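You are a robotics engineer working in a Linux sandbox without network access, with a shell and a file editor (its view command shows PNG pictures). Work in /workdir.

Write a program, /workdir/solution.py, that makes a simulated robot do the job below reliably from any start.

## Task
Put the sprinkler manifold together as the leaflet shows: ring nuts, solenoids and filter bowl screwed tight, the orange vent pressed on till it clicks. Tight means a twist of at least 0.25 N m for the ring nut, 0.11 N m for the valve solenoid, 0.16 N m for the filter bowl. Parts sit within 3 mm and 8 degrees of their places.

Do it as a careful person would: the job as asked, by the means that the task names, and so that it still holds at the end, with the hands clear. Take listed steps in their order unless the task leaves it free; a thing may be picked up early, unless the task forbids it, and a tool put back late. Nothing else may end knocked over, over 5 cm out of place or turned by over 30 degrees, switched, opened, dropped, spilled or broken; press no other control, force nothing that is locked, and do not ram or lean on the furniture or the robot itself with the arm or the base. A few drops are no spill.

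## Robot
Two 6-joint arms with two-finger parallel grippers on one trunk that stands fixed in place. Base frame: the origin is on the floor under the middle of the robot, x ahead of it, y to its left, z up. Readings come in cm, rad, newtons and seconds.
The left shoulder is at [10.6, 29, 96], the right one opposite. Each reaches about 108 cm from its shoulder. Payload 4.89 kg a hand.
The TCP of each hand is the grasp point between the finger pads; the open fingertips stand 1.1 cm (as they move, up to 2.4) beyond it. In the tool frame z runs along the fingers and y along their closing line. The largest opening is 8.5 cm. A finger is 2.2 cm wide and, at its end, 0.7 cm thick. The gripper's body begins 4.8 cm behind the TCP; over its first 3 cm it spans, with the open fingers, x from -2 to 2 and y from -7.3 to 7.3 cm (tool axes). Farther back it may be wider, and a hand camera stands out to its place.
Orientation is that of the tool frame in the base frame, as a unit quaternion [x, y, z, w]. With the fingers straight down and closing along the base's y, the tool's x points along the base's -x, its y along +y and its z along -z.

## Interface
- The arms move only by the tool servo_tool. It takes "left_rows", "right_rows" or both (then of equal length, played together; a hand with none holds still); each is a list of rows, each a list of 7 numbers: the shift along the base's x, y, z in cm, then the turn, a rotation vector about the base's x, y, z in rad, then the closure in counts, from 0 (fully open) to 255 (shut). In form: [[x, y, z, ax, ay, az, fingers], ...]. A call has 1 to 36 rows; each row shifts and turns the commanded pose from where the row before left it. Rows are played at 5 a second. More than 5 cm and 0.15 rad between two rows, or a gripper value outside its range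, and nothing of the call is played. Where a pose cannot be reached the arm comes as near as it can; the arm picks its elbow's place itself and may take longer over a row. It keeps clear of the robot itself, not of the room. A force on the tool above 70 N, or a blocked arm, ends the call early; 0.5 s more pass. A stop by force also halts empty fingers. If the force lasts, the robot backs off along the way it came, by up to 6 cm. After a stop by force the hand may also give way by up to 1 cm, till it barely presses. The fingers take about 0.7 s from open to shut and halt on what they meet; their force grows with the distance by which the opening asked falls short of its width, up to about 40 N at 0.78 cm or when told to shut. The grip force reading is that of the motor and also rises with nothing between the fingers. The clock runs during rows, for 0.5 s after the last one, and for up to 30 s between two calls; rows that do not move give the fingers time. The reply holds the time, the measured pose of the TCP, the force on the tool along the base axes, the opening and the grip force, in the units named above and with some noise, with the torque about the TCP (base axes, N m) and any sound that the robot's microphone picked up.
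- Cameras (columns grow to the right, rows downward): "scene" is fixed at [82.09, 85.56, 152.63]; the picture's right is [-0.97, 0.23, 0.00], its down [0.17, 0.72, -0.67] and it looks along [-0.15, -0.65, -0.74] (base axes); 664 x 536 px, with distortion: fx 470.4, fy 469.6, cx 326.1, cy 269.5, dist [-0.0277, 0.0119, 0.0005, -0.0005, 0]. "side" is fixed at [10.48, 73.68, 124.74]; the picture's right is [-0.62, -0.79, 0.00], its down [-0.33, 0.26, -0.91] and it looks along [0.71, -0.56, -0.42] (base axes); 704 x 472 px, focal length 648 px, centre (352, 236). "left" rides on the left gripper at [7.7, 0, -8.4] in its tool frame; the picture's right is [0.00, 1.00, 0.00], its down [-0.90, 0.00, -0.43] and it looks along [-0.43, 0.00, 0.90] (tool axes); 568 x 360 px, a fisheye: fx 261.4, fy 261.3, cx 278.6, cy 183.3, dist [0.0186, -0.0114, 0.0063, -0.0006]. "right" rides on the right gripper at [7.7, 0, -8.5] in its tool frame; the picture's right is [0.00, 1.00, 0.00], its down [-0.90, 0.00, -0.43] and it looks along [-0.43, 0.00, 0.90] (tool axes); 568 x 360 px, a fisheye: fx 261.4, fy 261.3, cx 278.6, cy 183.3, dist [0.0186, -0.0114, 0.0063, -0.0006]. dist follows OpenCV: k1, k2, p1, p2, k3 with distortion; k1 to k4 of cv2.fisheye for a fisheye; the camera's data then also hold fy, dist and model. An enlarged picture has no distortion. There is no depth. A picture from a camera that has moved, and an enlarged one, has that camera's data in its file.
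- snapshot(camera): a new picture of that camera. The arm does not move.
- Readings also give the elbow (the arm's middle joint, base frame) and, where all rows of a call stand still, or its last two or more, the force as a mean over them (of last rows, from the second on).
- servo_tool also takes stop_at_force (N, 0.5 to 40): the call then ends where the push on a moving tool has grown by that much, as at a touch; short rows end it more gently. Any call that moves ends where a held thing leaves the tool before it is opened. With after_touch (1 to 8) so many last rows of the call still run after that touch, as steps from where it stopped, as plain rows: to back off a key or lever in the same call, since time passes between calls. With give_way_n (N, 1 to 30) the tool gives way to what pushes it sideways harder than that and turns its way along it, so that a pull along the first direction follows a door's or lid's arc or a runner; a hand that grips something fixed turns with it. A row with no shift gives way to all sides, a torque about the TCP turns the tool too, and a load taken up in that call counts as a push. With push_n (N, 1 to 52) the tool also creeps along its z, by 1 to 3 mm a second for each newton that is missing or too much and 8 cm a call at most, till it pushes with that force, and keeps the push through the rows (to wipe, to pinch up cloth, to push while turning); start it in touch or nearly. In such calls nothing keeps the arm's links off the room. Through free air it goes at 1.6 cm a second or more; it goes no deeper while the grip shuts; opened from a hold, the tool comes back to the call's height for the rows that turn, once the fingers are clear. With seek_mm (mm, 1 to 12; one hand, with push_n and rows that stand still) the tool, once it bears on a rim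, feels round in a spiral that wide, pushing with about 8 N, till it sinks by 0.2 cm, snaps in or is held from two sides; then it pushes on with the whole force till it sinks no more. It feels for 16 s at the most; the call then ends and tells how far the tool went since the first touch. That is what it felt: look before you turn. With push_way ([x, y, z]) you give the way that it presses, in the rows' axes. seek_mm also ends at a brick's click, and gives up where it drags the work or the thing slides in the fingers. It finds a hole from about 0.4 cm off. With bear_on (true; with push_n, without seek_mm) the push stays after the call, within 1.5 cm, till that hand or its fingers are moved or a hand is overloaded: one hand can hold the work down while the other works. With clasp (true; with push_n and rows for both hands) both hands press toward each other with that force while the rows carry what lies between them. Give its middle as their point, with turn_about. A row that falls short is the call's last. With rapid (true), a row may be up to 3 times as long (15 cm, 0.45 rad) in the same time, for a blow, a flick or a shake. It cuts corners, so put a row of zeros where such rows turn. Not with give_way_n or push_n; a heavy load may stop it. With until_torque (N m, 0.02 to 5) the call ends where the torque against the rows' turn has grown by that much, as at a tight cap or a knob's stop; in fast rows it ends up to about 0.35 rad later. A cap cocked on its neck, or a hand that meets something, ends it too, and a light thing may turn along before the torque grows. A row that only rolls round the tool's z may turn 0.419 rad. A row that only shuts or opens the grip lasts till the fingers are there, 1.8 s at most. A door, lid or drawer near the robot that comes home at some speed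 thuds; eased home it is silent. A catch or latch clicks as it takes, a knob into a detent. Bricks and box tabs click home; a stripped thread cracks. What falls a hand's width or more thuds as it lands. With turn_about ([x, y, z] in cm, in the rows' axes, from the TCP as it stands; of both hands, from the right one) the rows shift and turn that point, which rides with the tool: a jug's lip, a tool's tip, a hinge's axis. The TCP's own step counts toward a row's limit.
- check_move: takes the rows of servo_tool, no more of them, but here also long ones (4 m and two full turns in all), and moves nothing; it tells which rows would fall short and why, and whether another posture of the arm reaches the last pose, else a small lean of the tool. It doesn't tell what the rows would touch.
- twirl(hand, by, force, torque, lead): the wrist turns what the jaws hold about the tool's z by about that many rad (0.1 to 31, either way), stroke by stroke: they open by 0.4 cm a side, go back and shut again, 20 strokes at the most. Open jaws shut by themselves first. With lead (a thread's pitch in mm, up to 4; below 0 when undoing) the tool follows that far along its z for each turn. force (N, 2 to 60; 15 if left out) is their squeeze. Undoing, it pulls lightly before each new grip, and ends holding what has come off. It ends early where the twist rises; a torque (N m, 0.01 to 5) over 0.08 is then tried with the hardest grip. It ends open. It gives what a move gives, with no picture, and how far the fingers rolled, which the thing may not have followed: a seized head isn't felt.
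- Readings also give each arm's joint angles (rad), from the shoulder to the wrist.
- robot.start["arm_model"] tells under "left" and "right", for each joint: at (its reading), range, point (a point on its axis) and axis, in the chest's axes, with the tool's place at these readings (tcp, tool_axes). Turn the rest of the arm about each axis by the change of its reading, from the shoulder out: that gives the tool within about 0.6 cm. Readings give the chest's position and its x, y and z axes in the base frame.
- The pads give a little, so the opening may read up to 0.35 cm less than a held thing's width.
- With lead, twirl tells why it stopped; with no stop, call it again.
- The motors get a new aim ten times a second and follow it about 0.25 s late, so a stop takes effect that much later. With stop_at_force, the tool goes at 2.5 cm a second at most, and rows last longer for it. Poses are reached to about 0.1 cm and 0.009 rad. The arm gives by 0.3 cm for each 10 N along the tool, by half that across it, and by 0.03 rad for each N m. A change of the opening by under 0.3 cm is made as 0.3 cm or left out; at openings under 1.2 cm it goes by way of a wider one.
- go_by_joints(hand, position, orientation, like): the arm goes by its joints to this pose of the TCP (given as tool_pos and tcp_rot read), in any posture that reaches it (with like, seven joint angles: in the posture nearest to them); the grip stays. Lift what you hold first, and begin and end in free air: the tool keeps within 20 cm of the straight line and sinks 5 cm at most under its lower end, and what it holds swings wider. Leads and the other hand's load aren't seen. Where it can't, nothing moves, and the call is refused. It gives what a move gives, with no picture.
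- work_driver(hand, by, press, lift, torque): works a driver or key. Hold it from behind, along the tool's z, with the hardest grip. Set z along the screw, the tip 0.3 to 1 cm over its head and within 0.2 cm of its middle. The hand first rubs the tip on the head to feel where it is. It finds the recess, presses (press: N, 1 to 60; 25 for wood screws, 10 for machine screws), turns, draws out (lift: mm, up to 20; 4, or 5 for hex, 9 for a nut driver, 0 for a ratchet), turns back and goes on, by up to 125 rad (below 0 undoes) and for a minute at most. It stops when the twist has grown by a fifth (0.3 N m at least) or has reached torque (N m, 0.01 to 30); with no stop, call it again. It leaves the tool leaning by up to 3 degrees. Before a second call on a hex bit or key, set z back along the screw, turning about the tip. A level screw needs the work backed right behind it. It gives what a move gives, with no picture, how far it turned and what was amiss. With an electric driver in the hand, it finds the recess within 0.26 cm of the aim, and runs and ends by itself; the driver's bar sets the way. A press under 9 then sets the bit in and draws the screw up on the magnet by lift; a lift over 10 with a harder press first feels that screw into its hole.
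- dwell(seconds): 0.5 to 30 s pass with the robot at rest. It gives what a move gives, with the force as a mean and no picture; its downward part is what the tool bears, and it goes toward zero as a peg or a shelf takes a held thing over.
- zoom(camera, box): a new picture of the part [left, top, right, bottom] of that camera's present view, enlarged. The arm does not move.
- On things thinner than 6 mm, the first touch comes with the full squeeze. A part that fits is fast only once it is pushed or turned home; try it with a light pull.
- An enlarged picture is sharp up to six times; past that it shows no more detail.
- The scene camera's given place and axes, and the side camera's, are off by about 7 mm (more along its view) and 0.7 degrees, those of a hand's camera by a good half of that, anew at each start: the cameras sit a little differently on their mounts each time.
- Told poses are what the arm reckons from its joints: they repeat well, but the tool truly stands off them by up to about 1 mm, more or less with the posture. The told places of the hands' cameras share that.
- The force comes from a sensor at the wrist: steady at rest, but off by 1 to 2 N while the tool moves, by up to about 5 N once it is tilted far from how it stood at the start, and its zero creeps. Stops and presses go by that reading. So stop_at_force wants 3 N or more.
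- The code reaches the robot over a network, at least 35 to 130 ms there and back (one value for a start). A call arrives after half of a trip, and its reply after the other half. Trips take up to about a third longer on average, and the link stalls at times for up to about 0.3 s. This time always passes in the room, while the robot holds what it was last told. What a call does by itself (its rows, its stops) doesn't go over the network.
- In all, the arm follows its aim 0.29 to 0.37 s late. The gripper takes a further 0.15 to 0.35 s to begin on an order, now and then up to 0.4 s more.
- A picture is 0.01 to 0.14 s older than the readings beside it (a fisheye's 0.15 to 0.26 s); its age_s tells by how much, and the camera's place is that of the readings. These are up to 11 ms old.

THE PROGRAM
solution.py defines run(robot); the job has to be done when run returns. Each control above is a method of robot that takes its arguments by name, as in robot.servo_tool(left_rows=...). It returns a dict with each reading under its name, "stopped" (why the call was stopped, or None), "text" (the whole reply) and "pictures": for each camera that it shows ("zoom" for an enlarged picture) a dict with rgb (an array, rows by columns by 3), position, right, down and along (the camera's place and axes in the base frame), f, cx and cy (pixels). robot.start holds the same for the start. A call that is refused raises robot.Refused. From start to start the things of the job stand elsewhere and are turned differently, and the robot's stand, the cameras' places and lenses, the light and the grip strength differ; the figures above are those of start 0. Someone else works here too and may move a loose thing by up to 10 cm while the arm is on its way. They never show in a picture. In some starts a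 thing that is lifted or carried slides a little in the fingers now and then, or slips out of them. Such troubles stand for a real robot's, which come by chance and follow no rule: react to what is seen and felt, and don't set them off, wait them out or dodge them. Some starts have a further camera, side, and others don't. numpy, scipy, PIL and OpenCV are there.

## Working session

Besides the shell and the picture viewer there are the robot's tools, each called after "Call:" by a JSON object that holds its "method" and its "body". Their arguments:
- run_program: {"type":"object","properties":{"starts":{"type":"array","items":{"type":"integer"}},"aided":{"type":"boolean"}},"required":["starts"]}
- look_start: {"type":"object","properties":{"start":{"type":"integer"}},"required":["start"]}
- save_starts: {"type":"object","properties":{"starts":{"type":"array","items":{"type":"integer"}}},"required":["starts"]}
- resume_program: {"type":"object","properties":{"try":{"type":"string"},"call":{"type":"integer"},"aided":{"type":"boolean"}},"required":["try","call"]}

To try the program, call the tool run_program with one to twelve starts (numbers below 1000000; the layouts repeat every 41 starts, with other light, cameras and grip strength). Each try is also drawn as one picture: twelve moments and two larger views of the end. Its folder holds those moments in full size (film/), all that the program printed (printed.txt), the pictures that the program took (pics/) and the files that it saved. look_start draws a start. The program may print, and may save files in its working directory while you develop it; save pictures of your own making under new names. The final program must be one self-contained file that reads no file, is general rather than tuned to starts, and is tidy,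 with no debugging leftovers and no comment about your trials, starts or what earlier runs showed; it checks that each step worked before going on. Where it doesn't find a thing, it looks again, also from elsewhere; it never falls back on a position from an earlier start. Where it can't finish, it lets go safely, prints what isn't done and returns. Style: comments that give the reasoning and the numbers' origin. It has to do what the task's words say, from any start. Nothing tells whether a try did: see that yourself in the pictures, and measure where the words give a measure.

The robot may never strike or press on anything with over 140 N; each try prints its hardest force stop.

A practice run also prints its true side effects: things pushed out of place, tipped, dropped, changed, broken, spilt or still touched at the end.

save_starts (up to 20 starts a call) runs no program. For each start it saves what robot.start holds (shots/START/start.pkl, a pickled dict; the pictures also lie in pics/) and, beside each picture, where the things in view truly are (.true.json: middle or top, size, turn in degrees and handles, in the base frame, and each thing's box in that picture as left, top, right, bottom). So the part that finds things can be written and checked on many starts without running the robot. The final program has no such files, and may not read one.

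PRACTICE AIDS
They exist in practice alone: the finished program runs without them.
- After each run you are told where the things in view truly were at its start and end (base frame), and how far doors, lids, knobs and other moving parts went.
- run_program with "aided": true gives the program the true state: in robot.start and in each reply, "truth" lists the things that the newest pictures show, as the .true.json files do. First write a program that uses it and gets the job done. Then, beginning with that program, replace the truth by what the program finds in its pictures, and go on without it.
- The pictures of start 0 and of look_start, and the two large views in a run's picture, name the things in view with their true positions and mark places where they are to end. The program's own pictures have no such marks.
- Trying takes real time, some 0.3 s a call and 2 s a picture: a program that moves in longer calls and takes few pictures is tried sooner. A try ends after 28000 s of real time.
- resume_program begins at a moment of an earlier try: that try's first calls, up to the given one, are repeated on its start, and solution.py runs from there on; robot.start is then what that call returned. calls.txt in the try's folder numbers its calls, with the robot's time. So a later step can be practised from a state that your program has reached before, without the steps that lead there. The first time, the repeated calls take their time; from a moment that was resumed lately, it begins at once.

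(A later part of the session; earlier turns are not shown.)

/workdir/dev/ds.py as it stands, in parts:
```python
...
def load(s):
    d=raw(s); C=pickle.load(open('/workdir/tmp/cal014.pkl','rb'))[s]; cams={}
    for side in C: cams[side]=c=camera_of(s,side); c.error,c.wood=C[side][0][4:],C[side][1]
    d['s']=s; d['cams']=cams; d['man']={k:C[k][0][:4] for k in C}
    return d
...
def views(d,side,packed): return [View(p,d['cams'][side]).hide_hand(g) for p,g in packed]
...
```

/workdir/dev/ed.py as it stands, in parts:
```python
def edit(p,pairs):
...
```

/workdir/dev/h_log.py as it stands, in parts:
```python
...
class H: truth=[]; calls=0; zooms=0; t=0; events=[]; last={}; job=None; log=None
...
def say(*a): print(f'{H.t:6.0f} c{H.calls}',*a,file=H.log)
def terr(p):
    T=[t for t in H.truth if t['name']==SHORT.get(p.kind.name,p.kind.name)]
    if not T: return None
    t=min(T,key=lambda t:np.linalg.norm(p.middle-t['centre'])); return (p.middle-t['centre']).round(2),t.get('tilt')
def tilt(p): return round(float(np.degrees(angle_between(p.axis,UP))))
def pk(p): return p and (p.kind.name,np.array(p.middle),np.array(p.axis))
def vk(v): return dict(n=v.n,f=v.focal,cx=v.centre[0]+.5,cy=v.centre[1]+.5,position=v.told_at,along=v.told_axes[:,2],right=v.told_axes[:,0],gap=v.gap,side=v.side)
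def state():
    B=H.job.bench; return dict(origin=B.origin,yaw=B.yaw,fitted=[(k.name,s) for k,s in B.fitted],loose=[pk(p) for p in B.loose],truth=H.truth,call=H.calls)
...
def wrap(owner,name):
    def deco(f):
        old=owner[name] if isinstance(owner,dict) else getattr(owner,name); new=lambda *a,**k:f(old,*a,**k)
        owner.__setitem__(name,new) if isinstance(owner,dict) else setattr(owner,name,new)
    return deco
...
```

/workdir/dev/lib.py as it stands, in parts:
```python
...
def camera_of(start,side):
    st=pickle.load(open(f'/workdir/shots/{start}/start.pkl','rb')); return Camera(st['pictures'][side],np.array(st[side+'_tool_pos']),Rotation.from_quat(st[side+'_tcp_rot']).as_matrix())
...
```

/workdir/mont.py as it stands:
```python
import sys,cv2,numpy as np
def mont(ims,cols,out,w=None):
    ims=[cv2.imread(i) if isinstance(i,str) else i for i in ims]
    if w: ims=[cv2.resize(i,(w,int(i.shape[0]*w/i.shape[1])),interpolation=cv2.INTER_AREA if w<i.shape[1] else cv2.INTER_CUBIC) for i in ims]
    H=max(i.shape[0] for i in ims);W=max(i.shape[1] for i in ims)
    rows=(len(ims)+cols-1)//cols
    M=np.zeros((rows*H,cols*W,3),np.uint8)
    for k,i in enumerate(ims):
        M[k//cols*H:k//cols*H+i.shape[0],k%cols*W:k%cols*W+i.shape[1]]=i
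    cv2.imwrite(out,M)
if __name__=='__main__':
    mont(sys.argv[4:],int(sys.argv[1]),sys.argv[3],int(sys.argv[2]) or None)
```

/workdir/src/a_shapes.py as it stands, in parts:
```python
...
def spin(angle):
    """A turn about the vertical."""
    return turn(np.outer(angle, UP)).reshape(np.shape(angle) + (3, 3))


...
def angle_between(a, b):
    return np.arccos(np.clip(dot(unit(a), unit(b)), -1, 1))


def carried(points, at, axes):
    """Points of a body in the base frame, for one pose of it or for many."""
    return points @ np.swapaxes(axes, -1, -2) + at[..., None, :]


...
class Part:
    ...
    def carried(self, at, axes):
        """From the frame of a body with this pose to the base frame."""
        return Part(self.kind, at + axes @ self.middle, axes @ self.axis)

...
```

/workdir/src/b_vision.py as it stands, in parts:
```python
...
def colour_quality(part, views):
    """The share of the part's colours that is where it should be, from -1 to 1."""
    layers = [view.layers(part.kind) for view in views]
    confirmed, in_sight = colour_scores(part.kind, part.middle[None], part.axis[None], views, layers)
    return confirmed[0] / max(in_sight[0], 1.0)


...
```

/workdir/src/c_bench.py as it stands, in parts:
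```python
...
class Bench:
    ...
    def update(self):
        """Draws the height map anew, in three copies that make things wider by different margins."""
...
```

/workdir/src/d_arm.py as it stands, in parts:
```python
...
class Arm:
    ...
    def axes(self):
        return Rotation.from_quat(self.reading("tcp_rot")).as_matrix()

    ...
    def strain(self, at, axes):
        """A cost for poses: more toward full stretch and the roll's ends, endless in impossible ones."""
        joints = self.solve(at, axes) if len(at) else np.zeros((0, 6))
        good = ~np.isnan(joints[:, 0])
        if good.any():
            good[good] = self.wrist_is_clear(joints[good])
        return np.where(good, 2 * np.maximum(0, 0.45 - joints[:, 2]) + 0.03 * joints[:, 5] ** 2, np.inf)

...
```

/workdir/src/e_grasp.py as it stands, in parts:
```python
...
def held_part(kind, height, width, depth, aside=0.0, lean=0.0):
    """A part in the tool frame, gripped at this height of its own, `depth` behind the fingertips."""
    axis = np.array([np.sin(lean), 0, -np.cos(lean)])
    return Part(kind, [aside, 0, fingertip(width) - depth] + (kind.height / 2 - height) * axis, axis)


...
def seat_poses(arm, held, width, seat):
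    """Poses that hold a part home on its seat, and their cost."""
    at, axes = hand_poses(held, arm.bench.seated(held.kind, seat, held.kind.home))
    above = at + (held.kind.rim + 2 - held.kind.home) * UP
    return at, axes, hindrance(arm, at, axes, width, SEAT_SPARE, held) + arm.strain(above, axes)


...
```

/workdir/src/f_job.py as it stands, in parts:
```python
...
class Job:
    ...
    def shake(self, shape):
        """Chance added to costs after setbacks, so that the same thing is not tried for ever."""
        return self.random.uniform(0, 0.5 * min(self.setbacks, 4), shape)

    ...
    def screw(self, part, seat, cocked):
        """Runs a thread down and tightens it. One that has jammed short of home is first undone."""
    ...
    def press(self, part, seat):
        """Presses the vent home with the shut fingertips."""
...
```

```bash
cd /workdir; cat src/f_job.py
```

```text
# ---------------------------------------------------------------- the job

class Job:
    def __init__(self, robot):
        self.bench = Bench()
        self.left, self.right = self.arms = [Arm(robot, side, self.bench) for side in ("left", "right")]
        self.random = np.random.default_rng(0)
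        self.setbacks = 0      # since the last part was finished
        self.stale = False     # whether something may lie where the map does not have it
        self.blocked = []      # spots at which setting a part down has failed
        self.clarity = 0.0     # the share of the manifold's edges that the left camera can make out

    def missing(self, kind):
        return [seat for seat in kind.seats if (kind, seat) not in self.bench.fitted]

    def use(self, arm):
        """One arm works at a time."""
        (self.right if arm is self.left else self.left).park()
        return arm

    # ---- finding things

    def wide_views(self, shift):
        return [view for arm in (self.right, self.left) for view in self.use(arm).survey(shift)]

    def look_over(self):
        """Maps the workplace, and learns from the manifold how each hand's camera truly sits."""
        bench = self.bench
        for shift in (0, 6, -6):
            views = self.wide_views(shift)
            if bench.find_manifold(views) > 0.4:   # 0.6 or more where it stands
                break
        else:
            raise Setback("the manifold is not to be seen")
        bench.find_leaflet(views)
        for view in views:
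            bench.hide_leaflet(view)
        bench.map_fixtures(views)
        bench.fixed = np.maximum(bench.fixed, (bench.level + 8) * (bench.fixed > 0))   # parts may stand anywhere
        bench.update()
        bench.origin, bench.yaw, self.clarity = self.calibrate(self.left)
        bench.level = bench.origin[2]
        self.calibrate(self.right)
        bench.map_fixtures(views)
        bench.update()
        bench.find_parts(views, LEAFLET_ORDER, self.random)

    def calibrate(self, arm):
        """Fits the manifold's pose, the tool's error and the camera's turn; returns that pose and its match."""
        def pose(x, view):
            return x[:3], spin(x[3]), camera.error_with(x[4:7], x[7:])

        camera, views = arm.camera, self.use(arm).look_round(self.bench.origin + 3 * UP, 14)
        start = np.r_[self.bench.trim_manifold(views), np.zeros(6)]
        spread = np.array([1, 1, 0.5, 0.1] + [0.1] * 3 + [0.007] * 3)   # the last six as the robot's data say
        best, best_quality = start, 0
        for attempt in range(10):
            first = start + 0.2 * bool(attempt) * spread * self.random.normal(size=10)
            x, quality = fit_edges(MANIFOLD_BODY, pose, start, spread, views,
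                                   (0.7, 0.5, 0.4, 0.3, 0.2, 0.12, 0.1), 0.4, first=first)
            if quality > best_quality:
                best, best_quality = x, quality
            if best_quality > 0.5:
                break
        if best_quality < 0.3:
            raise Setback("the manifold's outline does not show clearly enough")
        camera.error, camera.tool_error = camera.error_with(best[4:7], best[7:]), best[4:7]
        arm.aim = arm.at, arm.axes
        return best[:3], best[3], best_quality

    def follow_manifold(self, views, covers=()):
        """The manifold stands loose, so its place is renewed from each picture that shows it."""
        origin, yaw, quality = self.bench.fit_manifold(views, covers)
        if quality < 0.75 * self.clarity:   # at a wrong place it is under 0.7 of that, at the right one over 0.85
            raise Setback("the manifold is not where it was")
        self.bench.origin, self.bench.yaw = origin, yaw
        self.bench.update()

    def search(self, kind, shift):
        """Looks over the bench again; returns guesses at where parts of this kind are."""
        bench, views = self.bench, self.wide_views(shift)
        for view in views:
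            bench.hide_leaflet(view)
        try:
            self.follow_manifold(views)
        except Setback:
            bench.find_manifold(views)
            self.follow_manifold(views)
        bench.find_parts(views, list(filter(self.missing, LEAFLET_ORDER)), self.random)
        self.stale = False
        # One that has fallen onto the manifold comes first, as it may be in the next one's way.
        seated = [bench.seated(kind, seat, kind.rest) for seat in self.missing(kind)]
        loose, strays = [part for part in bench.loose if part.kind is kind], bench.strays(kind, views, self.random)
        return seated + (strays + loose if len(loose) < len(seated) else loose + strays)

    def examine(self, guess, arm):
        """Measures a part's pose from close by. Returns None, and forgets it, if it is not there."""
        bench, kind = self.bench, guess.kind
        on_manifold = bench.over_manifold(guess.middle, 1.0)
        views = self.use(arm).look_closely(guess.middle, kind.size + (4.5 if on_manifold else 2.2))
        bench.loose = [other for other in bench.loose if other is not guess]
        covers, guesses = [], [guess]
        if on_manifold:
            self.follow_manifold(views, [guess.solid])
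            covers = bench.covers()
            guesses += [bench.seated(kind, seat, height) for seat in self.missing(kind)
                        for height in {kind.rest, kind.home}
                        if np.linalg.norm(bench.on_manifold([*seat, 0])[:2] - guess.middle[:2]) < 3]
        guesses += search_colours(kind, views, guess.middle, ALL_WAYS, 0.8, 0.45, bench.unrest, self.random)
        part, edges, colours = best_pose(guesses, views, bench.unrest, covers)
        if kind.either_way_up and part.axis[2] < 0:
            part.axis = -part.axis
        # Nothing that it could lean on is thinner than 0.3 cm, so a smaller lean is the fit's error.
        if angle_between(part.axis, UP) * 2 * kind.radius < 0.3:
            part.axis = UP
        # Bits of the manifold pass for a grey or black part with up to 0.43 of its edges.
        found = ((edges > 0.48 or edges + colours > 1.2 or not bench.over_manifold(part.middle))
                 and edges > 0.3 and edges + colours > 0.6 and bench.open[bench.cell(part.middle)] > 0
                 and bench.unrest(kind, part.middle[None], part.axis[None]) < 0.5
                 and not any(other is kind and overlap(part, bench.seated(kind, seat, kind.home))
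                             for other, seat in bench.fitted))
        if found:
            bench.loose = [part] + [other for other in bench.loose if not overlap(part, other)]
        bench.update()
        return part if found else None

    def find(self, kind):
        """The next part of this kind, and the arm that has measured it."""
        # If the first is gone it is a hazard in an unknown place, so the search comes at once.
        known = [] if self.stale else [part for part in self.bench.loose if part.kind is kind][:1]
        searches = (self.search(kind, shift) for shift in self.random.permutation([0, 5, -5]))
        for guess in itertools.chain(known, itertools.chain.from_iterable(searches)):
            arm = self.arm_for(guess)
            part = self.examine(guess, arm)
            if part:
                return part, arm
        raise Setback(f"no {kind.name} is to be seen")

    def arm_for(self, part):
        if self.bench.over_manifold(part.middle):
            return self.left
        grasp = self.plan(part, self.arms)
        return grasp.arm if grasp else min(self.arms, key=lambda arm: np.linalg.norm(arm.base - part.middle))

    # ---- planning

    def staging_spots(self, part):
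        """A dozen good places for a part, all where the left hand can take it from above."""
        spots, costs = self.bench.spots(part.kind.radius)
        costs = costs + 0.012 * np.linalg.norm(spots - part.middle, axis=1) + self.shake(len(costs))
        costs += self.left.strain(spots + [0.7, 0, part.kind.height + 6], hand_axes(self.left.heading(spots), 0 * costs))
        for place in self.blocked:
            costs += 3 * (np.linalg.norm(spots - place, axis=1) < 8)
        chosen = []
        for i in np.argsort(costs)[:np.isfinite(costs).sum()]:
            if len(chosen) < 12 and all(np.linalg.norm(spots[i] - spots[j]) > 5 for j in chosen):
                chosen.append(i)
        return spots[chosen], costs[chosen]

    def shake(self, shape):
        """Chance added to costs after setbacks, so that the same thing is not tried for ever."""
        return self.random.uniform(0, 0.5 * min(self.setbacks, 4), shape)

    def plan(self, part, arms, for_seat=True):
        """The best grasp: one that serves to fit the part if there is any, else one to set it down."""
        best, least, ways = None, np.inf, ways_to_hold(part.kind)
        with self.bench.without(part):
            if for_seat and self.left in arms:
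                straight = [way for way in ways if way[2].axis[2] < -0.95]
                for cost, (_, width, held), at, axes in grasps(self.left, part, straight, self.shake):
                    cost += 1.5 * abs(held.axis[0])
                    if cost < least:
                        cost += seat_poses(self.left, held, width, self.missing(part.kind)[0])[2].min()
                    if cost < least:
                        best, least = Grasp(self.left, at, axes, width, held, True), cost
                if least < 3 + self.setbacks:
                    return best
            spots, costs = self.staging_spots(part)
            for arm in arms:
                for cost, (_, width, held), at, axes in grasps(arm, part, ways, self.shake):
                    # The 1.5 stands for the second grip that this will take.
                    rest, place, _ = setting_down(arm, held, width, spots, costs, least - cost - 1.5)
                    if place is not None:
                        best, least = Grasp(arm, at, axes, width, held, False), cost + 1.5 + rest
        return best

    # ---- handling

    def confirm(self, arm, part):
        """A last look, from just before the grip, that a part is still where it was measured."""
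        views = [arm.look(part.middle, part.kind.size + 1)]
        covers = self.bench.covers() if self.bench.over_manifold(part.middle, 1.0) else []
        seen, edges = fit_part(part, views, (0.1, 0.1, 0.1, 0.05, 0.05), covers=covers)
        if edges + colour_quality(seen, views) < 0.45 or np.linalg.norm(seen.middle - part.middle) > 0.5:
            raise Setback(f"the {part.kind.name} is not where it was")

    def reach(self, arm, at, axes, width, part=None):
        """Brings the open fingers round a thing."""
        arm.width = width
        self.use(arm).grip(width + SPARE)
        arm.travel(at - APPROACH * axes[:, 2], axes, still=3)
        if part:
            self.confirm(arm, part)
        if arm.glide(at, step=0.3, still=2, stop_at_force=5) and np.linalg.norm(arm.at - at) > 0.3:
            arm.let_go()
            raise Setback("the fingers met something on their way")

    def pick_up(self, part, grasp):
        arm = grasp.arm
        self.reach(arm, grasp.at, grasp.axes, grasp.width, part)
        arm.squeeze()
        self.bench.loose.remove(part)
        self.bench.update()
        arm.load = grasp.held
        arm.expect_free(arm.glide(arm.aim[0] + 2 * UP, step=0.4, still=3, stop_at_force=10))
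        arm.measure_load()

    def hover(self, arm, goal, on_manifold):
        """Trims the hand's pose till the held part is seen to be at `goal()`."""
        for _ in range(4):
            view = arm.measure_load()
            held = arm.load.carried(arm.at, arm.axes)
            if on_manifold:
                self.follow_manifold([view, arm.look(goal().middle - 2 * UP, 10)], [held.solid])
            lean = np.cross(held.axis, goal().axis)
            axes = turn(unit(lean) * angle_between(held.axis, goal().axis)) @ arm.axes
            at = goal().middle - axes @ arm.load.middle
            if np.linalg.norm(lean) > 0.3 or not np.isfinite(arm.strain(at[None], axes[None])[0]):
                raise Setback("the part has turned in the fingers")
            close = np.linalg.norm(at - arm.at) < 0.3 and np.linalg.norm(lean) < 0.06
            arm.expect_free(arm.glide(at, axes, 0.5, 0 if close else 3, stop_at_force=8))
            if close:
                return

    def set_down(self, arm):
        """Stands the held part on a free spot, or lays it there."""
        _, at, axes = setting_down(arm, arm.load, arm.width, *self.staging_spots(arm.load.carried(arm.at, arm.axes)))
        if at is None:
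            raise Setback("no place to set the part down")
        self.blocked.append(at)
        goal = arm.load.carried(at + 1.3 * UP, axes)
        arm.travel(at + 1.3 * UP, axes, still=3)
        if goal.axis[2] > 0.99:
            self.hover(arm, lambda: goal, False)
        arm.lower(2)
        self.blocked.clear()
        self.bench.loose.insert(0, arm.load.carried(arm.at, arm.axes))
        self.bench.update()
        arm.let_go()

    def put_on(self, kind):
        """Lowers the part that the left hand holds onto its seat, and lets go."""
        arm, bench, seat = self.left, self.bench, self.missing(kind)[0]

        def short():
            return arm.load.carried(arm.at, arm.axes).middle[2] - bench.seated(kind, seat, kind.rest).middle[2]

        for _ in range(3):
            at, axes, costs = seat_poses(arm, arm.load, arm.width, seat)
            # The grip was chosen to have room; if it is a hair off, the fingers may brush the seat.
            costs = np.minimum(costs, 3 + hindrance(arm, at + 0.3 * UP, axes, arm.width, 0, arm.load))
            if not np.isfinite(costs.min()):
                raise Setback("the part cannot be put on as it is held")
            best = (costs + self.shake(len(costs))).argmin()
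            arm.travel(at[best] + (kind.rim + 1.2 - kind.home) * UP, axes[best], still=3)
            self.hover(arm, lambda: bench.seated(kind, seat, kind.rim + 1.2), True)
            arm.lower(short() + 0.4)
            if short() > (kind.ledge - kind.rest) / 2:
                arm.glide(arm.at, still=4, push_n=6, seek_mm=3, push_way=[0, 0, -1])
                arm.expect_free(None)
            if short() < (kind.ledge - kind.rest) * 0.65:
                bench.loose.insert(0, bench.seated(kind, seat, kind.rest))
                bench.update()
                arm.let_go(SEAT_SPARE)
                return
            arm.expect_free(arm.glide(arm.at + (kind.rim + 1.2 - kind.rest - short()) * UP, step=0.4))
        raise Setback(f"the {kind.name} does not go onto its seat")

    def above_seat(self, part, seat, hold, width, depth):
        """The best pose, fingers straight down, for a part's own height `hold` when it is home."""
        with self.bench.without(part):
            at, axes, costs = seat_poses(self.left, held_part(part.kind, hold, width, depth), width, seat)
        if not np.isfinite(costs.min()):
            raise Setback("the seat cannot be got at")
        best = (costs + self.shake(len(costs))).argmin()
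        return at[best], axes[best]

    def screw(self, part, seat, cocked):
        """Runs a thread down and tightens it. One that has jammed short of home is first undone."""
        arm, kind = self.left, part.kind
        hold, width = kind.holds[0]
        at, axes = self.above_seat(part, seat, hold, width, 0.9)
        self.reach(arm, at + (kind.rest - kind.home) * UP, axes, width, part)
        arm.squeeze()
        arm.glide(arm.at - 0.1 * UP)
        if cocked:
            arm.call("twirl", hand=arm.side, by=-13, force=30, lead=-kind.pitch)
        arm.call("twirl", hand=arm.side, by=15, force=15, torque=0.8 * kind.tight, lead=kind.pitch)   # two turns
        arm.let_go()

        self.reach(arm, at, axes, width)
        zero = arm.twist(4)
        arm.squeeze()
        # Pressing on it keeps the manifold from turning along; the arm gives 0.03 cm for each N.
        arm.glide(arm.aim[0] - 0.03 * 40 * kind.tight * UP, step=0.15)
        # The twist goes well beyond what is asked, and is read at rest, where the sensor is steady.
        twist = 0
        for _ in range(30):
            arm.glide(arm.aim[0], arm.aim[1] @ spin(0.06 if twist < kind.tight else 0.03), still=2)
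            twist = arm.twist(1) - zero
            if twist > 1.3 * kind.tight + 0.04:
                twist = arm.twist(4) - zero
                if twist > 1.2 * kind.tight + 0.03:
                    break
        else:
            twist = arm.twist(4) - zero
        arm.let_go()
        if twist < kind.tight + 0.04:
            raise Setback(f"the {kind.name} turns and does not get tight")

    def press(self, part, seat):
        """Presses the vent home with the shut fingertips."""
        arm, kind = self.left, part.kind
        at, axes = self.above_seat(part, seat, kind.height, 0, 0)
        self.use(arm).grip(0)
        above = at + (part.middle[2] - self.bench.seated(kind, seat, kind.home).middle[2] + 0.7) * UP
        arm.travel(above, axes, still=3)
        self.confirm(arm, part)
        for force in (26, 38):   # push fits take up to 30 N
            if not arm.clicked:
                arm.glide(at - 1.5 * UP, step=0.08, stop_at_force=force)
                arm.glide(above)
        if not arm.clicked:
            raise Setback(f"the {kind.name} does not click")

    def beyond_reach(self):
        """How far the farthest free seat is past where the left hand can work straight from above."""
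        seats = self.bench.on_manifold([(*seat, 17) for kind in LEAFLET_ORDER for seat in self.missing(kind)])
        return max(np.linalg.norm(self.left.raised(seat, FINGERS_DOWN, 0)[0] - seat) for seat in seats)

    def draw_nearer(self):
        """Slides the manifold toward the robot by its main pipe."""
        arm, options = self.left, []
        for (point, width), yaw in itertools.product(PIPE_HOLDS, self.bench.yaw + np.array([0, np.pi])):
            at, axes = self.bench.on_manifold(point) + (fingertip(width) - 0.6) * UP, hand_axes(yaw, 0)
            options.append((hindrance(arm, at[None], axes[None], width)[0] + self.shake(None), at, axes, width))
        cost, at, axes, width = min(options, key=lambda option: option[0])
        if not np.isfinite(cost):
            raise Setback("the manifold is out of reach")
        self.reach(arm, at, axes, width)
        arm.squeeze()
        start = arm.at
        arm.glide(start - [self.beyond_reach() + 2, 0, 0], step=0.3, stop_at_force=25)
        self.bench.origin = self.bench.origin + (arm.at - start) * [1, 1, 0]
        self.bench.update()
        self.stale = True   # it may have pushed things aside
        arm.let_go()

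    # ---- the steps

    def seat_under(self, part):
        """The free seat that a part stands on, if any, and how far it is above its final height."""
        for seat in self.missing(part.kind):
            off = part.middle - self.bench.seated(part.kind, seat, part.kind.home).middle
            if np.hypot(*off[:2]) < 0.3 and off[2] < part.kind.rest - part.kind.home + 0.3 and part.axis[2] > 0.992:
                return seat, off[2]
        return None, None

    def move(self, part, arm):
        """Takes a part to its seat, or to where that can be done from."""
        kind, grasp = part.kind, self.plan(part, [arm])
        if grasp is None:
            neighbours = [other for other in self.bench.loose[1:] if np.linalg.norm(other.middle - part.middle) < 8]
            for other in sorted(neighbours, key=lambda other: np.linalg.norm(other.middle - part.middle)):
                part = self.examine(other, arm)
                grasp = part and self.plan(part, [arm], for_seat=False)
                if grasp:
                    break
            else:
                self.bench.loose.append(self.bench.loose.pop(0))
                raise Setback(f"there is no way to grip the {kind.name}")
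        self.pick_up(part, grasp)
        if grasp.for_seat:
            self.left.clicked = False
            self.put_on(kind)
        else:
            self.set_down(arm)

    def empty(self, arm):
        if arm.load:
            self.set_down(arm)
        elif arm.closure == 255 and arm.gap > 0.3:
            arm.let_go()

    def fit(self, kind):
        """Fits one more part of this kind, going by what each look at it shows."""
        self.setbacks, fastened = 0, False
        for _ in range(20):
            try:
                for arm in self.arms:
                    self.empty(arm)
                part, arm = self.find(kind)
                seat, above = self.seat_under(part)
                if self.beyond_reach():
                    self.draw_nearer()
                elif seat is None:
                    fastened = False
                    self.move(part, arm)
                elif kind.rest == kind.home or (fastened and above < 0.28):
                    self.bench.loose.remove(part)
                    self.bench.fitted.append((kind, seat))
                    self.bench.update()
                    return True
                else:
                    self.screw(part, seat, fastened) if kind.pitch else self.press(part, seat)
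                    fastened = True
            except Setback as setback:
                print(f"{kind.name}: {setback}")
                self.setbacks += 1
                self.stale = True
        return False

    def finish(self):
        """Leaves both hands empty and clear of the bench."""
        for arm in self.arms * 3:
            try:
                self.empty(arm)
                arm.park()
            except Setback as setback:
                print(setback)


def run(robot):
    job = Job(robot)
    try:
        job.look_over()
        # The leaflet's order is binding, so a part that cannot be fitted ends the work.
        all(job.fit(kind) for kind in LEAFLET_ORDER for _ in kind.seats)
    except Setback as setback:
        print(setback)
    job.finish()
    undone = [kind.name for kind in LEAFLET_ORDER for _ in job.missing(kind)]
    print(f"Not fitted: {', '.join(undone)}." if undone else "The manifold is put together.")
```

```bash
cd /workdir; cat dev/h_log.py; cat dev/ed.py; cat dev/lib.py; cat dev/ev.py
```

```text
# ======== development harness: logs only
import sys,pickle,time,traceback,copy
np.set_printoptions(precision=2,suppress=True,linewidth=250)
class H: truth=[]; calls=0; zooms=0; t=0; events=[]; last={}; job=None; log=None
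SHORT={'diaphragm':'valve diaphragm','spring':'bonnet spring','bonnet':'valve bonnet','solenoid':'valve solenoid'}
def say(*a): print(f'{H.t:6.0f} c{H.calls}',*a,file=H.log)
def terr(p):
    T=[t for t in H.truth if t['name']==SHORT.get(p.kind.name,p.kind.name)]
    if not T: return None
    t=min(T,key=lambda t:np.linalg.norm(p.middle-t['centre'])); return (p.middle-t['centre']).round(2),t.get('tilt')
def tilt(p): return round(float(np.degrees(angle_between(p.axis,UP))))
def pk(p): return p and (p.kind.name,np.array(p.middle),np.array(p.axis))
def vk(v): return dict(n=v.n,f=v.focal,cx=v.centre[0]+.5,cy=v.centre[1]+.5,position=v.told_at,along=v.told_axes[:,2],right=v.told_axes[:,0],gap=v.gap,side=v.side)
def state():
    B=H.job.bench; return dict(origin=B.origin,yaw=B.yaw,fitted=[(k.name,s) for k,s in B.fitted],loose=[pk(p) for p in B.loose],truth=H.truth,call=H.calls)
class Proxy:
    def __init__(s,r): s.r=r; s.start=r.start; s.Refused=r.Refused
    def __getattr__(s,name):
        def f(**k):
            H.calls+=1; r=getattr(s.r,name)(**k); H.t=r.get('time',H.t)
            if name=='zoom': H.zooms+=1; H.truth=r.get('truth',[])
            else:
                side='left' if 'left_rows' in k or k.get('hand')=='left' else 'right'
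                notes=[l for l in r['text'].split('\n') if any(w in l for w in('heard','rolled','went since','strokes'))]
                if r['stopped'] or notes or 'push_n' in k:
                    say('  ~',name[:5],{a:b for a,b in k.items() if 'rows' not in a and a not in('hand','push_way')},str(r['stopped']).split('hand): ')[-1][:60],notes,np.array(r[side+'_tool_pos']),'F',np.array(r[side+'_ft_force']),'Mz',r[side+'_moment'][2],'gap',r[side+'_finger_gap'])
            return r
        return f
def wrap(owner,name):
    def deco(f):
        old=owner[name] if isinstance(owner,dict) else getattr(owner,name); new=lambda *a,**k:f(old,*a,**k)
        owner.__setitem__(name,new) if isinstance(owner,dict) else setattr(owner,name,new)
    return deco
@wrap(Arm,'zoom')
def _(old,s,box): v=old(s,box); v.n=H.zooms-1; v.side=s.side; H.last.setdefault('views',[]).append(v); H.last['views']=H.last['views'][-8:]; return v
@wrap(globals(),'best_pose')
def _(old,*a,**k): r=old(*a,**k); H.last['pose']=r; return r
@wrap(globals(),'fit_part')
def _(old,*a,**k): r=old(*a,**k); H.last.setdefault('fits',[]).append(r); H.last['fits']=H.last['fits'][-6:]; return r
@wrap(Bench,'fit_manifold')
def _(old,s,views,*a):
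    st=state(); r=old(s,views,*a); say(f'  man q{r[2]:.2f} d',r[0]-s.origin,f'{np.degrees(r[1]-s.yaw):.2f}')
    H.events.append(dict(e='man',views=[vk(v) for v in views],covers=[(c.outline,c.at,c.axes[:,2]) for c in a[2]],r=r,**st)); return r
@wrap(Job,'calibrate')
def _(old,s,arm): r=old(s,arm); say('cal',arm.side,r,arm.camera.error*[10,10,10,1e3,1e3,1e3]); return r
@wrap(Bench,'find_parts')
def _(old,s,views,*a,**k):
    st=state(); old(s,views,*a,**k); say('parts',*[f'{p.kind.name.split()[-1][:3]}({p.middle[0]:.0f},{p.middle[1]:.0f})' for p in s.loose])
    H.events.append(dict(e='parts',views=[vk(v) for v in views],**st))
@wrap(Job,'examine')
def _(old,s,guess,arm):
    st=state(); r=old(s,guess,arm); p,e,c=H.last['pose']; views=H.last['views'][-3:]
    seat=min((p.middle-s.bench.seated(p.kind,x,p.kind.home).middle for x in p.kind.seats),key=np.linalg.norm)
    say('examine',guess.kind.name,arm.side,'OK' if r else 'NONE',p.middle,f'tilt {tilt(p)} e{e:.2f} c{c:.2f} err',terr(p),f'seat {seat}' if np.linalg.norm(seat)<4 else '',f'pic{views[0].n}')
    H.events.append(dict(e='examine',views=[vk(v) for v in views],guess=pk(guess),r=(pk(p),e,c),after=state(),**st)); return r
@wrap(Job,'pick_up')
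def _(old,s,part,g):
    say('pick',g.arm.side,'SEAT' if g.for_seat else 'stage',f'hand tilt {np.degrees(angle_between(g.axes[:,2],-UP)):.0f} held',g.held.middle,f'lean {np.degrees(np.arctan2(g.held.axis[0],-g.held.axis[2])):.0f} w{g.width}'); return old(s,part,g)
@wrap(Job,'reach')
def _(old,s,arm,at,axes,width,part=None):
    H.last['fits']=[]
    try: return old(s,arm,at,axes,width,part)
    finally:
        if part and H.last['fits']:
            p,e=H.last['fits'][-1]; v=H.last['views'][-1]; say(f'  pre e{e:.2f} c{colour_quality(p,[v]):.2f} d',p.middle-part.middle,'err',terr(part),f'gap {arm.gap} pic{v.n}')
            H.events.append(dict(e='pre',views=[vk(v)],guess=pk(part),**state()))
@wrap(Job,'measure_load')
def _(old,s,arm):
    before=arm.load; st=state(); v=old(s,arm); p=arm.load.carried(arm.at,arm.axes); e=[e for q,e in H.last['fits'] if np.allclose(q.middle,p.middle)]
    say(f'  load {"e%.2f"%e[0] if e else "KEPT"} c{colour_quality(p,[v]):.2f} d',arm.load.middle-before.middle,f'turned {np.degrees(angle_between(arm.load.axis,before.axis)):.1f} err',terr(p),f'pic{v.n}')
    H.events.append(dict(e='load',views=[vk(v)],before=pk(before),r=pk(arm.load),at=arm.at,axes=arm.axes,**{**st,'truth':H.truth})); return v
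@wrap(Arm,'lower')
def _(old,s,d):
    old(s,d); p=s.load.carried(s.at,s.axes); say('  lowered',p.middle,f'low {p.skin[:,2].min()-s.bench.level:.2f} rest {p.kind.rest} tilt {tilt(p)}')
for n in ('screw','press','set_down','search'):
    wrap(Job,n)(lambda old,*a,n=n:(say(n),old(*a))[1])
@wrap(Job,'fit')
def _(old,s,kind):
    H.events.append(dict(e='fit',kind=kind.name,**state())); say('=====',kind.name); r=old(s,kind); dump(); return r
@wrap(Setback,'__init__')
def _(old,s,*a): say('!!!!! SETBACK',*a); old(s,*a)
@wrap(Job,'__init__')
def _(old,s,r): H.job=s; old(s,r)
def dump():
    B=H.job.bench; pickle.dump(dict(events=H.events,cams={a.side:(a.camera.error,a.camera.wood) for a in H.job.arms},bench={k:getattr(B,k) for k in('level','fixed','boards','bare','open','leaflet')}),open('log.pkl','wb'))
plain_run=run
def run(robot):
    H.log=open('log.txt','w',buffering=1); out=sys.stdout; sys.stdout=H.log
    try: plain_run(Proxy(robot))
    except Exception: traceback.print_exc(file=H.log); print('CRASH',file=out)
    dump(); say('end; cpu',round(time.process_time()),'fitted',len(H.job.bench.fitted)); print('fitted',len(H.job.bench.fitted),file=out)
def edit(p,pairs):
    p='/workdir/'+p; s=open(p).read()
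    for a,b in pairs:
        if isinstance(a,tuple):
            i=s.index(a[0]); j=s.index(a[1],i) if a[1] else len(s); s=s[:i]+b+s[j:]
        else:
            assert s.count(a)==1,(p,a,s.count(a)); s=s.replace(a,b)
    open(p,'w').write(s)
import glob,sys,pickle,time
sys.path.insert(0,'/workdir')
from mont import mont
exec(''.join(open(f).read() for f in sorted(glob.glob('/workdir/src/[a-z]_*.py'))))
np.set_printoptions(precision=2,suppress=True,linewidth=200)
NAME={'valve diaphragm':DIAPHRAGM,'bonnet spring':SPRING,'valve bonnet':BONNET,'ring nut':NUT,'valve solenoid':SOLENOID,'filter screen':SCREEN,'filter bowl':BOWL,'air vent':VENT}
def draw(view,things,gamma=0.7):
    im=(255*(view.rgb[...,::-1]/255.)**gamma).astype(np.uint8).copy()
    im[~view.clear]=im[~view.clear]//2+np.uint8([60,0,0])
    for t in things:
        sol,o,F=([t.kind.solid],t.middle,frame(t.axis)) if isinstance(t,Part) else t
        eye=(view.place()[0]-o)@F; P=np.vstack([s.edges(eye,0.15)[0] for s in sol])
        rays=P[:,None]+unit(eye-P)[:,None]*SIGHT_STEPS[:,None]
        P=P[np.all([s.distance(rays).min(1)>-0.045 for s in sol],0)]
        for u in view.project(P@F.T+o).clip(-1e4,1e4): cv2.circle(im,tuple(np.round(u*16).astype(int)),12,(255,0,255),-1,cv2.LINE_AA,4)
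    return im
def camera_of(start,side):
    st=pickle.load(open(f'/workdir/shots/{start}/start.pkl','rb')); return Camera(st['pictures'][side],np.array(st[side+'_tool_pos']),Rotation.from_quat(st[side+'_tcp_rot']).as_matrix())
CAMERA_AT=np.array([7.7,0,-8.45]); CAMERA_AXES=turn([0,-.445,0])@spin(np.pi/2)
from lib import *
from PIL import Image
from multiprocessing import Pool
import os
K={k.name:k for k in LEAFLET_ORDER}
def P(t): return t and Part(K[t[0]],np.array(t[1]),np.array(t[2]))
class Run:
    def __init__(s,run,start):
        s.dir=f'/workdir/runs/{run:03d}_start{start}'; s.start=start; d=pickle.load(open(s.dir+'/log.pkl','rb')); s.events=d['events']; s.d=d; s.cams={}
        s.files=sorted(glob.glob(s.dir+'/pics/*_zoom.png'),key=lambda f:int(os.path.basename(f).split('_')[0]))
        for k,(e,w) in d['cams'].items(): s.cams[k]=c=d['camobj'][k] if 'camobj' in d else camera_of(start,k); c.error,c.wood=e,w
    def view(s,v): return View({**v,'rgb':np.array(Image.open(s.files[v['n']]).convert('RGB'))},s.cams[v['side']]).hide_hand(v['gap'])
    def views(s,e): return [s.view(v) for v in e['views']]
    def of(s,name): return [e for e in s.events if e['e']==name]
    def at(s,n): return [e for e in s.events if any(v['n']==n for v in e.get('views',[]))]
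    def bench(s,e):
        B=Bench(); B.__dict__.update(s.d['bench']); B.origin,B.yaw=e['origin'],e['yaw']; B.fitted=[(K[n],x) for n,x in e['fitted']]; B.loose=[P(p) for p in e['loose']]; B.update(); return B
def true_of(e,p):
    T=[t for t in e['truth'] if NAME.get(t['name']) is p.kind]
    return min(T,key=lambda t:np.linalg.norm(p.middle-t['centre'])) if T else None
def label(im,text): cv2.putText(im,text,(6,26),0,0.9,(0,255,255),2); return im
```

```bash
cd /workdir; cat > /tmp/e1.py <<'EOF'
import sys; sys.path.insert(0,'/workdir/dev')
from ed import edit
edit('src/f_job.py',[
("""            at, axes, costs = seat_poses(self.left, held_part(part.kind, hold, width, depth), width, seat)
""","""            at, axes, costs = seat_poses(self.left, held_part(part.kind, hold, width, depth), width, seat)
        costs += self.left.strain(at, axes @ spin(1.8))   # the wrist needs room to tighten
"""),
("""                else:
                    self.screw(part, seat, fastened) if kind.pitch else self.press(part, seat)
                    fastened = True
""","""                elif kind.pitch:
                    self.screw(part, seat, cocked=fastened)
                    fastened = True
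                else:
                    self.press(part, seat)
                    fastened = True
"""),
("self.shake(None)","self.shake(1)[0]"),
])
edit('dev/h_log.py',[
("def _(old,s,box): v=old(s,box); v.n=H.zooms-1; v.side=s.side;","def _(old,s,box): v=old(s,box); v.n=H.zooms-1; v.side=s.side; v.gap=s.gap;"),
(("@wrap(Bench,'fit_manifold')","@wrap(Job,'calibrate')"),"""@wrap(Bench,'fit_manifold')
def _(old,s,views,covers=()):
    st=state(); r=old(s,views,covers); M=[t for t in H.truth if 'manifold' in t['name']]
    say(f'  man q{r[2]:.2f} d',r[0]-s.origin,f'{np.degrees(r[1]-s.yaw):.2f}',M and (np.array(M[0]['centre'])-r[0]),f'pic{views[0].n}')
    H.events.append(dict(e='man',views=[vk(v) for v in views],covers=[(c.outline,c.at,c.axes[:,2]) for c in covers],r=r,**st)); return r
@wrap(globals(),'fit_held')
def _(old,*a,**k): r=old(*a,**k); H.last['held']=r; return r
@wrap(Arm,'twist')
def _(old,s,n): r=old(s,n); H.last.setdefault('tw',[]).append(f'{r:.2f}'+'*'*(n>1)); return r
"""),
("arm.camera.error*[10,10,10,1e3,1e3,1e3]); return r","arm.camera.error*[10,10,10,1e3,1e3,1e3],arm.camera.tool_error*10); return r"),
(("@wrap(Job,'reach')","@wrap(Arm,'lower')"),"""@wrap(Job,'confirm')
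def _(old,s,arm,part):
    H.last['fits']=[]
    try: return old(s,arm,part)
    finally:
        p,e=H.last['fits'][-1]; v=H.last['views'][-1]; say(f'  pre e{e:.2f} c{colour_quality(p,[v]):.2f} d',p.middle-part.middle,'err',terr(part),f'gap {arm.gap} pic{v.n}')
        H.events.append(dict(e='pre',views=[vk(v)],guess=pk(part),**state()))
@wrap(Arm,'measure_load')
def _(old,arm):
    before=arm.load; st=state(); v=old(arm); p=arm.load.carried(arm.at,arm.axes); e=H.last['held'][1]; t=terr(p)
    say(f'  load e{e:.2f}{" KEPT"*(e<=.3)} d',arm.load.middle-before.middle,f'turned {np.degrees(angle_between(arm.load.axis,before.axis)):.1f} tilt {tilt(p)} err(tool)',t and (t[0]@arm.axes,t[1]),f'gap {arm.gap} pic{v.n}')
    H.events.append(dict(e='load',views=[vk(v)],before=pk(before),r=pk(arm.load),at=arm.at,axes=arm.axes,width=arm.width,**{**st,'truth':H.truth})); return v
@wrap(Job,'screw')
def _(old,s,*a,**k):
    H.last['tw']=[]; say('screw',k)
    try: return old(s,*a,**k)
    finally: say('  twists',*H.last['tw'])
"""),
("for n in ('screw','press','set_down','search'):","for n in ('press','set_down','search','draw_nearer'):"),
("cams={a.side:(a.camera.error,a.camera.wood) for a in H.job.arms},","cams={a.side:(a.camera.error,a.camera.wood) for a in H.job.arms},camdict={a.side:a.camera.__dict__ for a in H.job.arms},"),
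])
edit('dev/ev.py',[
("        for k,(e,w) in d['cams'].items(): s.cams[k]=c=d['camobj'][k] if 'camobj' in d else camera_of(start,k); c.error,c.wood=e,w",
"""        for k,(e,w) in d['cams'].items():
            s.cams[k]=c=camera_of(0 if 'camdict' in d else start,k); c.error,c.wood=e,w; c.__dict__.update(d.get('camdict',{}).get(k,{}))"""),
])
EOF
python3 /tmp/e1.py; dev/build.sh dev/h_log.py; cat dev/mock.py; cat dev/t_mock.py; cat dev/t_wide.py; cat dev/t_grasp.py; cat dev/ds.py
```

```text
# kinematic stand-in for the robot: no physics, grey pictures
import pickle,numpy as np
from scipy.spatial.transform import Rotation as Ro
class Refused(Exception): pass
class Mock:
    Refused=Refused
    def __init__(s,st,G):
        s.start=st; s.G=G; s.r={k:v for k,v in st.items() if k not in('pictures',)}; s.calls=0; s.pics=0
        s.arms={k:G['Arm'](s,k,G['Bench']()) for k in('left','right')}
    def servo_tool(s,**k):
        s.calls+=1
        for side in('left','right'):
            rows=k.get(side+'_rows')
            if not rows: continue
            assert len(rows)<=36
            at=np.array(s.r[side+'_tool_pos']); R=Ro.from_quat(s.r[side+'_tcp_rot'])
            for r in rows:
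                assert np.linalg.norm(r[:3])<=5 and np.linalg.norm(r[3:6])<=0.15001,r
                at=at+r[:3]; R=Ro.from_rotvec(r[3:6])*R
                j=s.arms[side].solve(at,R.as_matrix())
                if np.isnan(j[0]): print('   mock: unreachable row',side,at)
                else: s.r[side+'_joint angles']=np.insert(j,2,0)
            s.r[side+'_tool_pos']=at; s.r[side+'_tcp_rot']=R.as_quat(); s.r[side+'_finger_gap']=8.52*(1-rows[-1][6]/255); s.r['time']+=0.2*len(rows)+0.6
        s.r['stopped']=None; s.r['text']=''
        return dict(s.r)
    def zoom(s,camera,box):
        s.pics+=1
        at=np.array(s.r[camera+'_tool_pos']); R=Ro.from_quat(s.r[camera+'_tcp_rot']).as_matrix(); A=R@s.G['CAMERA_AXES']
        assert box[0]>=0 and box[1]>=0 and box[2]<=568 and box[3]<=360,box
        return {'pictures':{'zoom':dict(rgb=np.full((568,568,3),(180,150,110),np.uint8),f=400,cx=284,cy=284,position=at+R@s.G['CAMERA_AT'],along=A[:,2],right=A[:,0])}}
from lib import *
from mock import Mock
exec(open('h_rec.py').read().replace("sys.stdout=open('log.txt','w',buffering=1); ","").replace("pickle.dump(rec,open('log.pkl','wb'))","").replace("B.find_leaflet(sl+sr); [B.hide_leaflet(v) for v in sl+sr]; B.map_fixtures(sl+sr)","B.fixed[:]=75").replace("print('find',B.find_manifold(sl+sr),B.origin,np.degrees(B.yaw),m['centre'],m['yaw'])","pass"))
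for s in (0,7,11):
    st=pickle.load(open(f'../shots/{s}/start.pkl','rb')); st['truth']=pickle.load(open(f'../runs/013_start{s}/log.pkl','rb'))['truth']
    r=Mock(st,globals()); t=time.time(); run(r); print(s,r.calls,r.pics,r.r['time'],time.time()-t)
from ds import *
def one(s):
    d=load(s); B,vs=bench(d); random=np.random.default_rng(0); T=[t for t in d['truth'] if t['name'] in NAME]; t0=time.time()
    B.find_parts(vs,LEAFLET_ORDER,random); o=[]; errs=[]
    for k in LEAFLET_ORDER:
        for i,p in enumerate([p for p in B.loose if p.kind is k]):
            e=min(np.linalg.norm(p.middle-t['centre']) for t in T if NAME[t['name']] is k)
            if e>1.2: o.append(f"false {k.name} #{i} {p.middle[:2].round()}")
            else: errs.append(e)
    for t in T:
        if not any(p.kind is NAME[t['name']] and np.linalg.norm(p.middle-t['centre'])<1.2 for p in B.loose): o.append(f"MISS {t['name']} {t['centre']}")
    h=np.uint8(np.clip((B.heights-72)*25,0,255)); im=cv2.applyColorMap(h,cv2.COLORMAP_TURBO); im[~B.bare]//=2
    P,c=B.spots(1.5)
    for p,x in zip(P,c): cv2.circle(im,tuple(int(v) for v in B.cell(p)[::-1]),1,(255,255,255) if x<0.8 else (150,150,150),-1)
    return f"{s} t{time.time()-t0:.0f} err {np.percentile(errs,[50,100])} "+'; '.join(o),im[::-1,::-1][60:370].copy()
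if __name__=='__main__':
    R=Pool(2).map(one,STARTS); print(*[r[0] for r in R],sep='\n'); mont([r[1] for r in R],2,'../tmp/m.png',770)
from ds import *
from mock import Mock
def scene(s):
    f=f'../tmp/scene{s}.pkl'; d=load(s); B,vs=bench(d)
    if not os.path.exists(f):
        P=[]; rnd=np.random.default_rng(0)
        for t,side,pk in d['parts']:
            k=NAME[t['name']]; v=views(d,side,pk); p=best_pose(search_colours(k,v,np.array(t['centre']),ALL_WAYS,.8,.45,B.unrest,rnd),v,B.unrest)[0]; P.append((k.name,p.middle,p.axis))
        pickle.dump(P,open(f,'wb'))
    K={k.name:k for k in LEAFLET_ORDER}; B.loose=[Part(K[n],m,a) for n,m,a in pickle.load(open(f,'rb'))]; B.update()
    st=pickle.load(open(f'../shots/{s}/start.pkl','rb')); J=Job(Mock(s,st,globals()) if 0 else Mock(st,globals())); J.bench=B
    for a in J.arms: a.bench=B
    return J
def one(s):
    J=scene(s); B=J.bench; o=[]
    for k in LEAFLET_ORDER:
        for p in [p for p in B.loose if p.kind is k]:
            tag=f"{k.name.split()[-1][:3]}{np.degrees(angle_between(p.axis,UP)):.0f}"
            for n in range(4):
                t0=time.time(); g=J.plan(p,J.arms); dt=time.time()-t0
                if g is None: tag+=f' NONE{p.middle}'; B.loose.remove(p); break
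                h=g.held; B.loose.remove(p); B.update()
                if not(g.for_seat and n): tag+=f" {g.arm.side[0]}t{np.degrees(angle_between(g.axes[:,2],-UP)):.0f}f{np.degrees(angle_between(h.axis,-UP)):.0f}"+(f'[{dt:.0f}s]' if dt>8 else '')
                if g.for_seat: break
                c,at,ax=setting_down(g.arm,h,g.width,*J.staging_spots(p)); p=h.carried(at,ax); tag+=f">({p.middle[0]:.0f},{p.middle[1]:.0f})"+('LAY' if p.axis[2]<.99 else ''); B.loose.append(p); B.update()
            B.fitted.append((k,J.missing(k)[0])); B.update(); o.append(tag)
    return f"{s}: "+' | '.join(o)
if __name__=='__main__':
    for r in Pool(2).imap(one,[int(a) for a in sys.argv[1:]] or STARTS): print(r,flush=True)
from lib import *
import os
from multiprocessing import Pool
STARTS=[0,1,3,4,7,8,11,15,18,22,24,26]
def raw(s): return pickle.load(open(f'/workdir/runs/014_start{s}/log.pkl','rb'))
def calib(s):
    d=raw(s); m=d['truth'][0]; out={}
    for side in('left','right'):
        cam=camera_of(s,side); cam.wood=Bench().commonest_tone([View(p,cam).hide_hand(g) for p,g in d['survey'][side]])
        vs=[View(p,cam).hide_hand(g) for p,g in d['cal'][side]]
        x,q=fit_edges(MANIFOLD_BODY,lambda x,v:(x[:3],spin(x[3]),x[4:]),np.r_[m['centre'][:2],74,np.radians(m['yaw']),np.zeros(6)],[1,1,.5,.1,.4,.4,.4,.007,.007,.007],vs,(1,.7,.5,.3,.2,.12,.1),0.4)
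        out[side]=(x,cam.wood,q,len(vs),x[:3]-[*m['centre'][:2],74],np.degrees(x[3])-m['yaw'])
    return out
def load(s):
    d=raw(s); C=pickle.load(open('/workdir/tmp/cal014.pkl','rb'))[s]; cams={}
    for side in C: cams[side]=c=camera_of(s,side); c.error,c.wood=C[side][0][4:],C[side][1]
    d['s']=s; d['cams']=cams; d['man']={k:C[k][0][:4] for k in C}
    return d
def bench(d):
    B=Bench(); x=d['man']['left']; B.origin,B.yaw=x[:3],x[3]; B.level=x[2]; vs=sum([views(d,k,d['survey'][k]) for k in('left','right')],[])
    f=f"/workdir/tmp/leaf{d['s']}.pkl"
    if os.path.exists(f): B.leaflet=pickle.load(open(f,'rb'))
    else: B.find_leaflet(vs); pickle.dump(B.leaflet,open(f,'wb'))
    [B.hide_leaflet(v) for v in vs]; B.map_fixtures(vs); B.update(); return B,vs
def views(d,side,packed): return [View(p,d['cams'][side]).hide_hand(g) for p,g in packed]
if __name__=='__main__':
    R=dict(zip(STARTS,Pool(2).map(calib,STARTS))); pickle.dump(R,open('/workdir/tmp/cal014.pkl','wb'))
    for s,o in R.items(): print(s,*[f"| {v[4]} {v[5]:.1f} q{v[2]:.2f} n{v[3]} {(v[0][4:]*[10,10,10,1e3,1e3,1e3]).round().astype(int)}" for v in o.values()])
```

```bash
cd /workdir/dev; export OMP_NUM_THREADS=1; python3 -m pyflakes ../solution.py 2>&1 | head; timeout 550 python3 t_wide.py 2>&1 | cut -c1-220
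```

```text
python3.13: No module named pyflakes
0 t24 err [0.13 0.21] 
1 t23 err [0.35 0.55] 
3 t25 err [0.29 0.42] 
4 t20 err [0.3  0.53] 
7 t21 err [0.23 0.3 ] 
8 t24 err [0.1  0.16] 
11 t24 err [0.12 0.27] 
15 t22 err [0.17 0.3 ] 
18 t23 err [0.11 0.44] 
22 t26 err [0.2  0.36] 
24 t28 err [0.2 0.3] 
26 t26 err [0.24 0.75] 
```

```bash
cd /workdir/dev; export OMP_NUM_THREADS=1; timeout 570 python3 t_grasp.py 0 7 11 22 2>&1 | cut -c1-500
```

```text
0: dia1 lt1f0 | dia2 lt2f0 | spr81 lt21f60>(84,44)LAY | spr1 lt1f0 | bon32 lt32f0 | bon0 lt0f0 | nut1 lt1f0 | nut1 lt15f15 | sol90 lt45f45>(89,10) | sol90 rt30f60>(89,10) | scr0 lt0f0 | bow0 rt0f0>(75,-4) | ven2 rt17f15>(75,-4)
7: dia38 lt38f0 | dia37 lt8f45>(86,46) | spr1 lt1f0 | spr1 lt1f0 | bon0 lt0f0 | bon0 lt0f0 | nut0 lt15f15 | nut0 lt0f0 | sol91 rt31f60>(79,-2) | sol90 rt33f60>(79,-2) | scr0 lt0f0 | bow89 rt29f60>(79,-2) | ven2 rt32f30>(79,-2)
11: dia31 lt31f0 | dia2 lt2f0 | spr0 lt0f0 | spr0 lt0f0 | bon0 lt0f0 | bon0 lt0f0 | nut20 lt20f0 | nut22 lt22f0 | sol90 rt33f60>(78,-9) | sol90 lt45f90>(78,-10)LAY lt30f60>(78,-10) | scr90 lt15f75>(76,52) | bow0 rt0f0>(78,-9) | ven2 rt32f30>(78,-9)
22: dia27 lt27f0 | dia2 lt2f0 | spr1 lt1f0 | spr1 lt1f0 | bon4 lt4f0 | bon0 lt0f0 | nut18 lt18f0 | nut1 lt1f0 | sol90 rt30f60>(78,-4) | sol120 lt15f105>(81,9)LAY lt30f60>(76,9) | scr0 lt0f0 | bow93 lt36f60>(85,8) | ven2 rt32f30>(85,7)
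```

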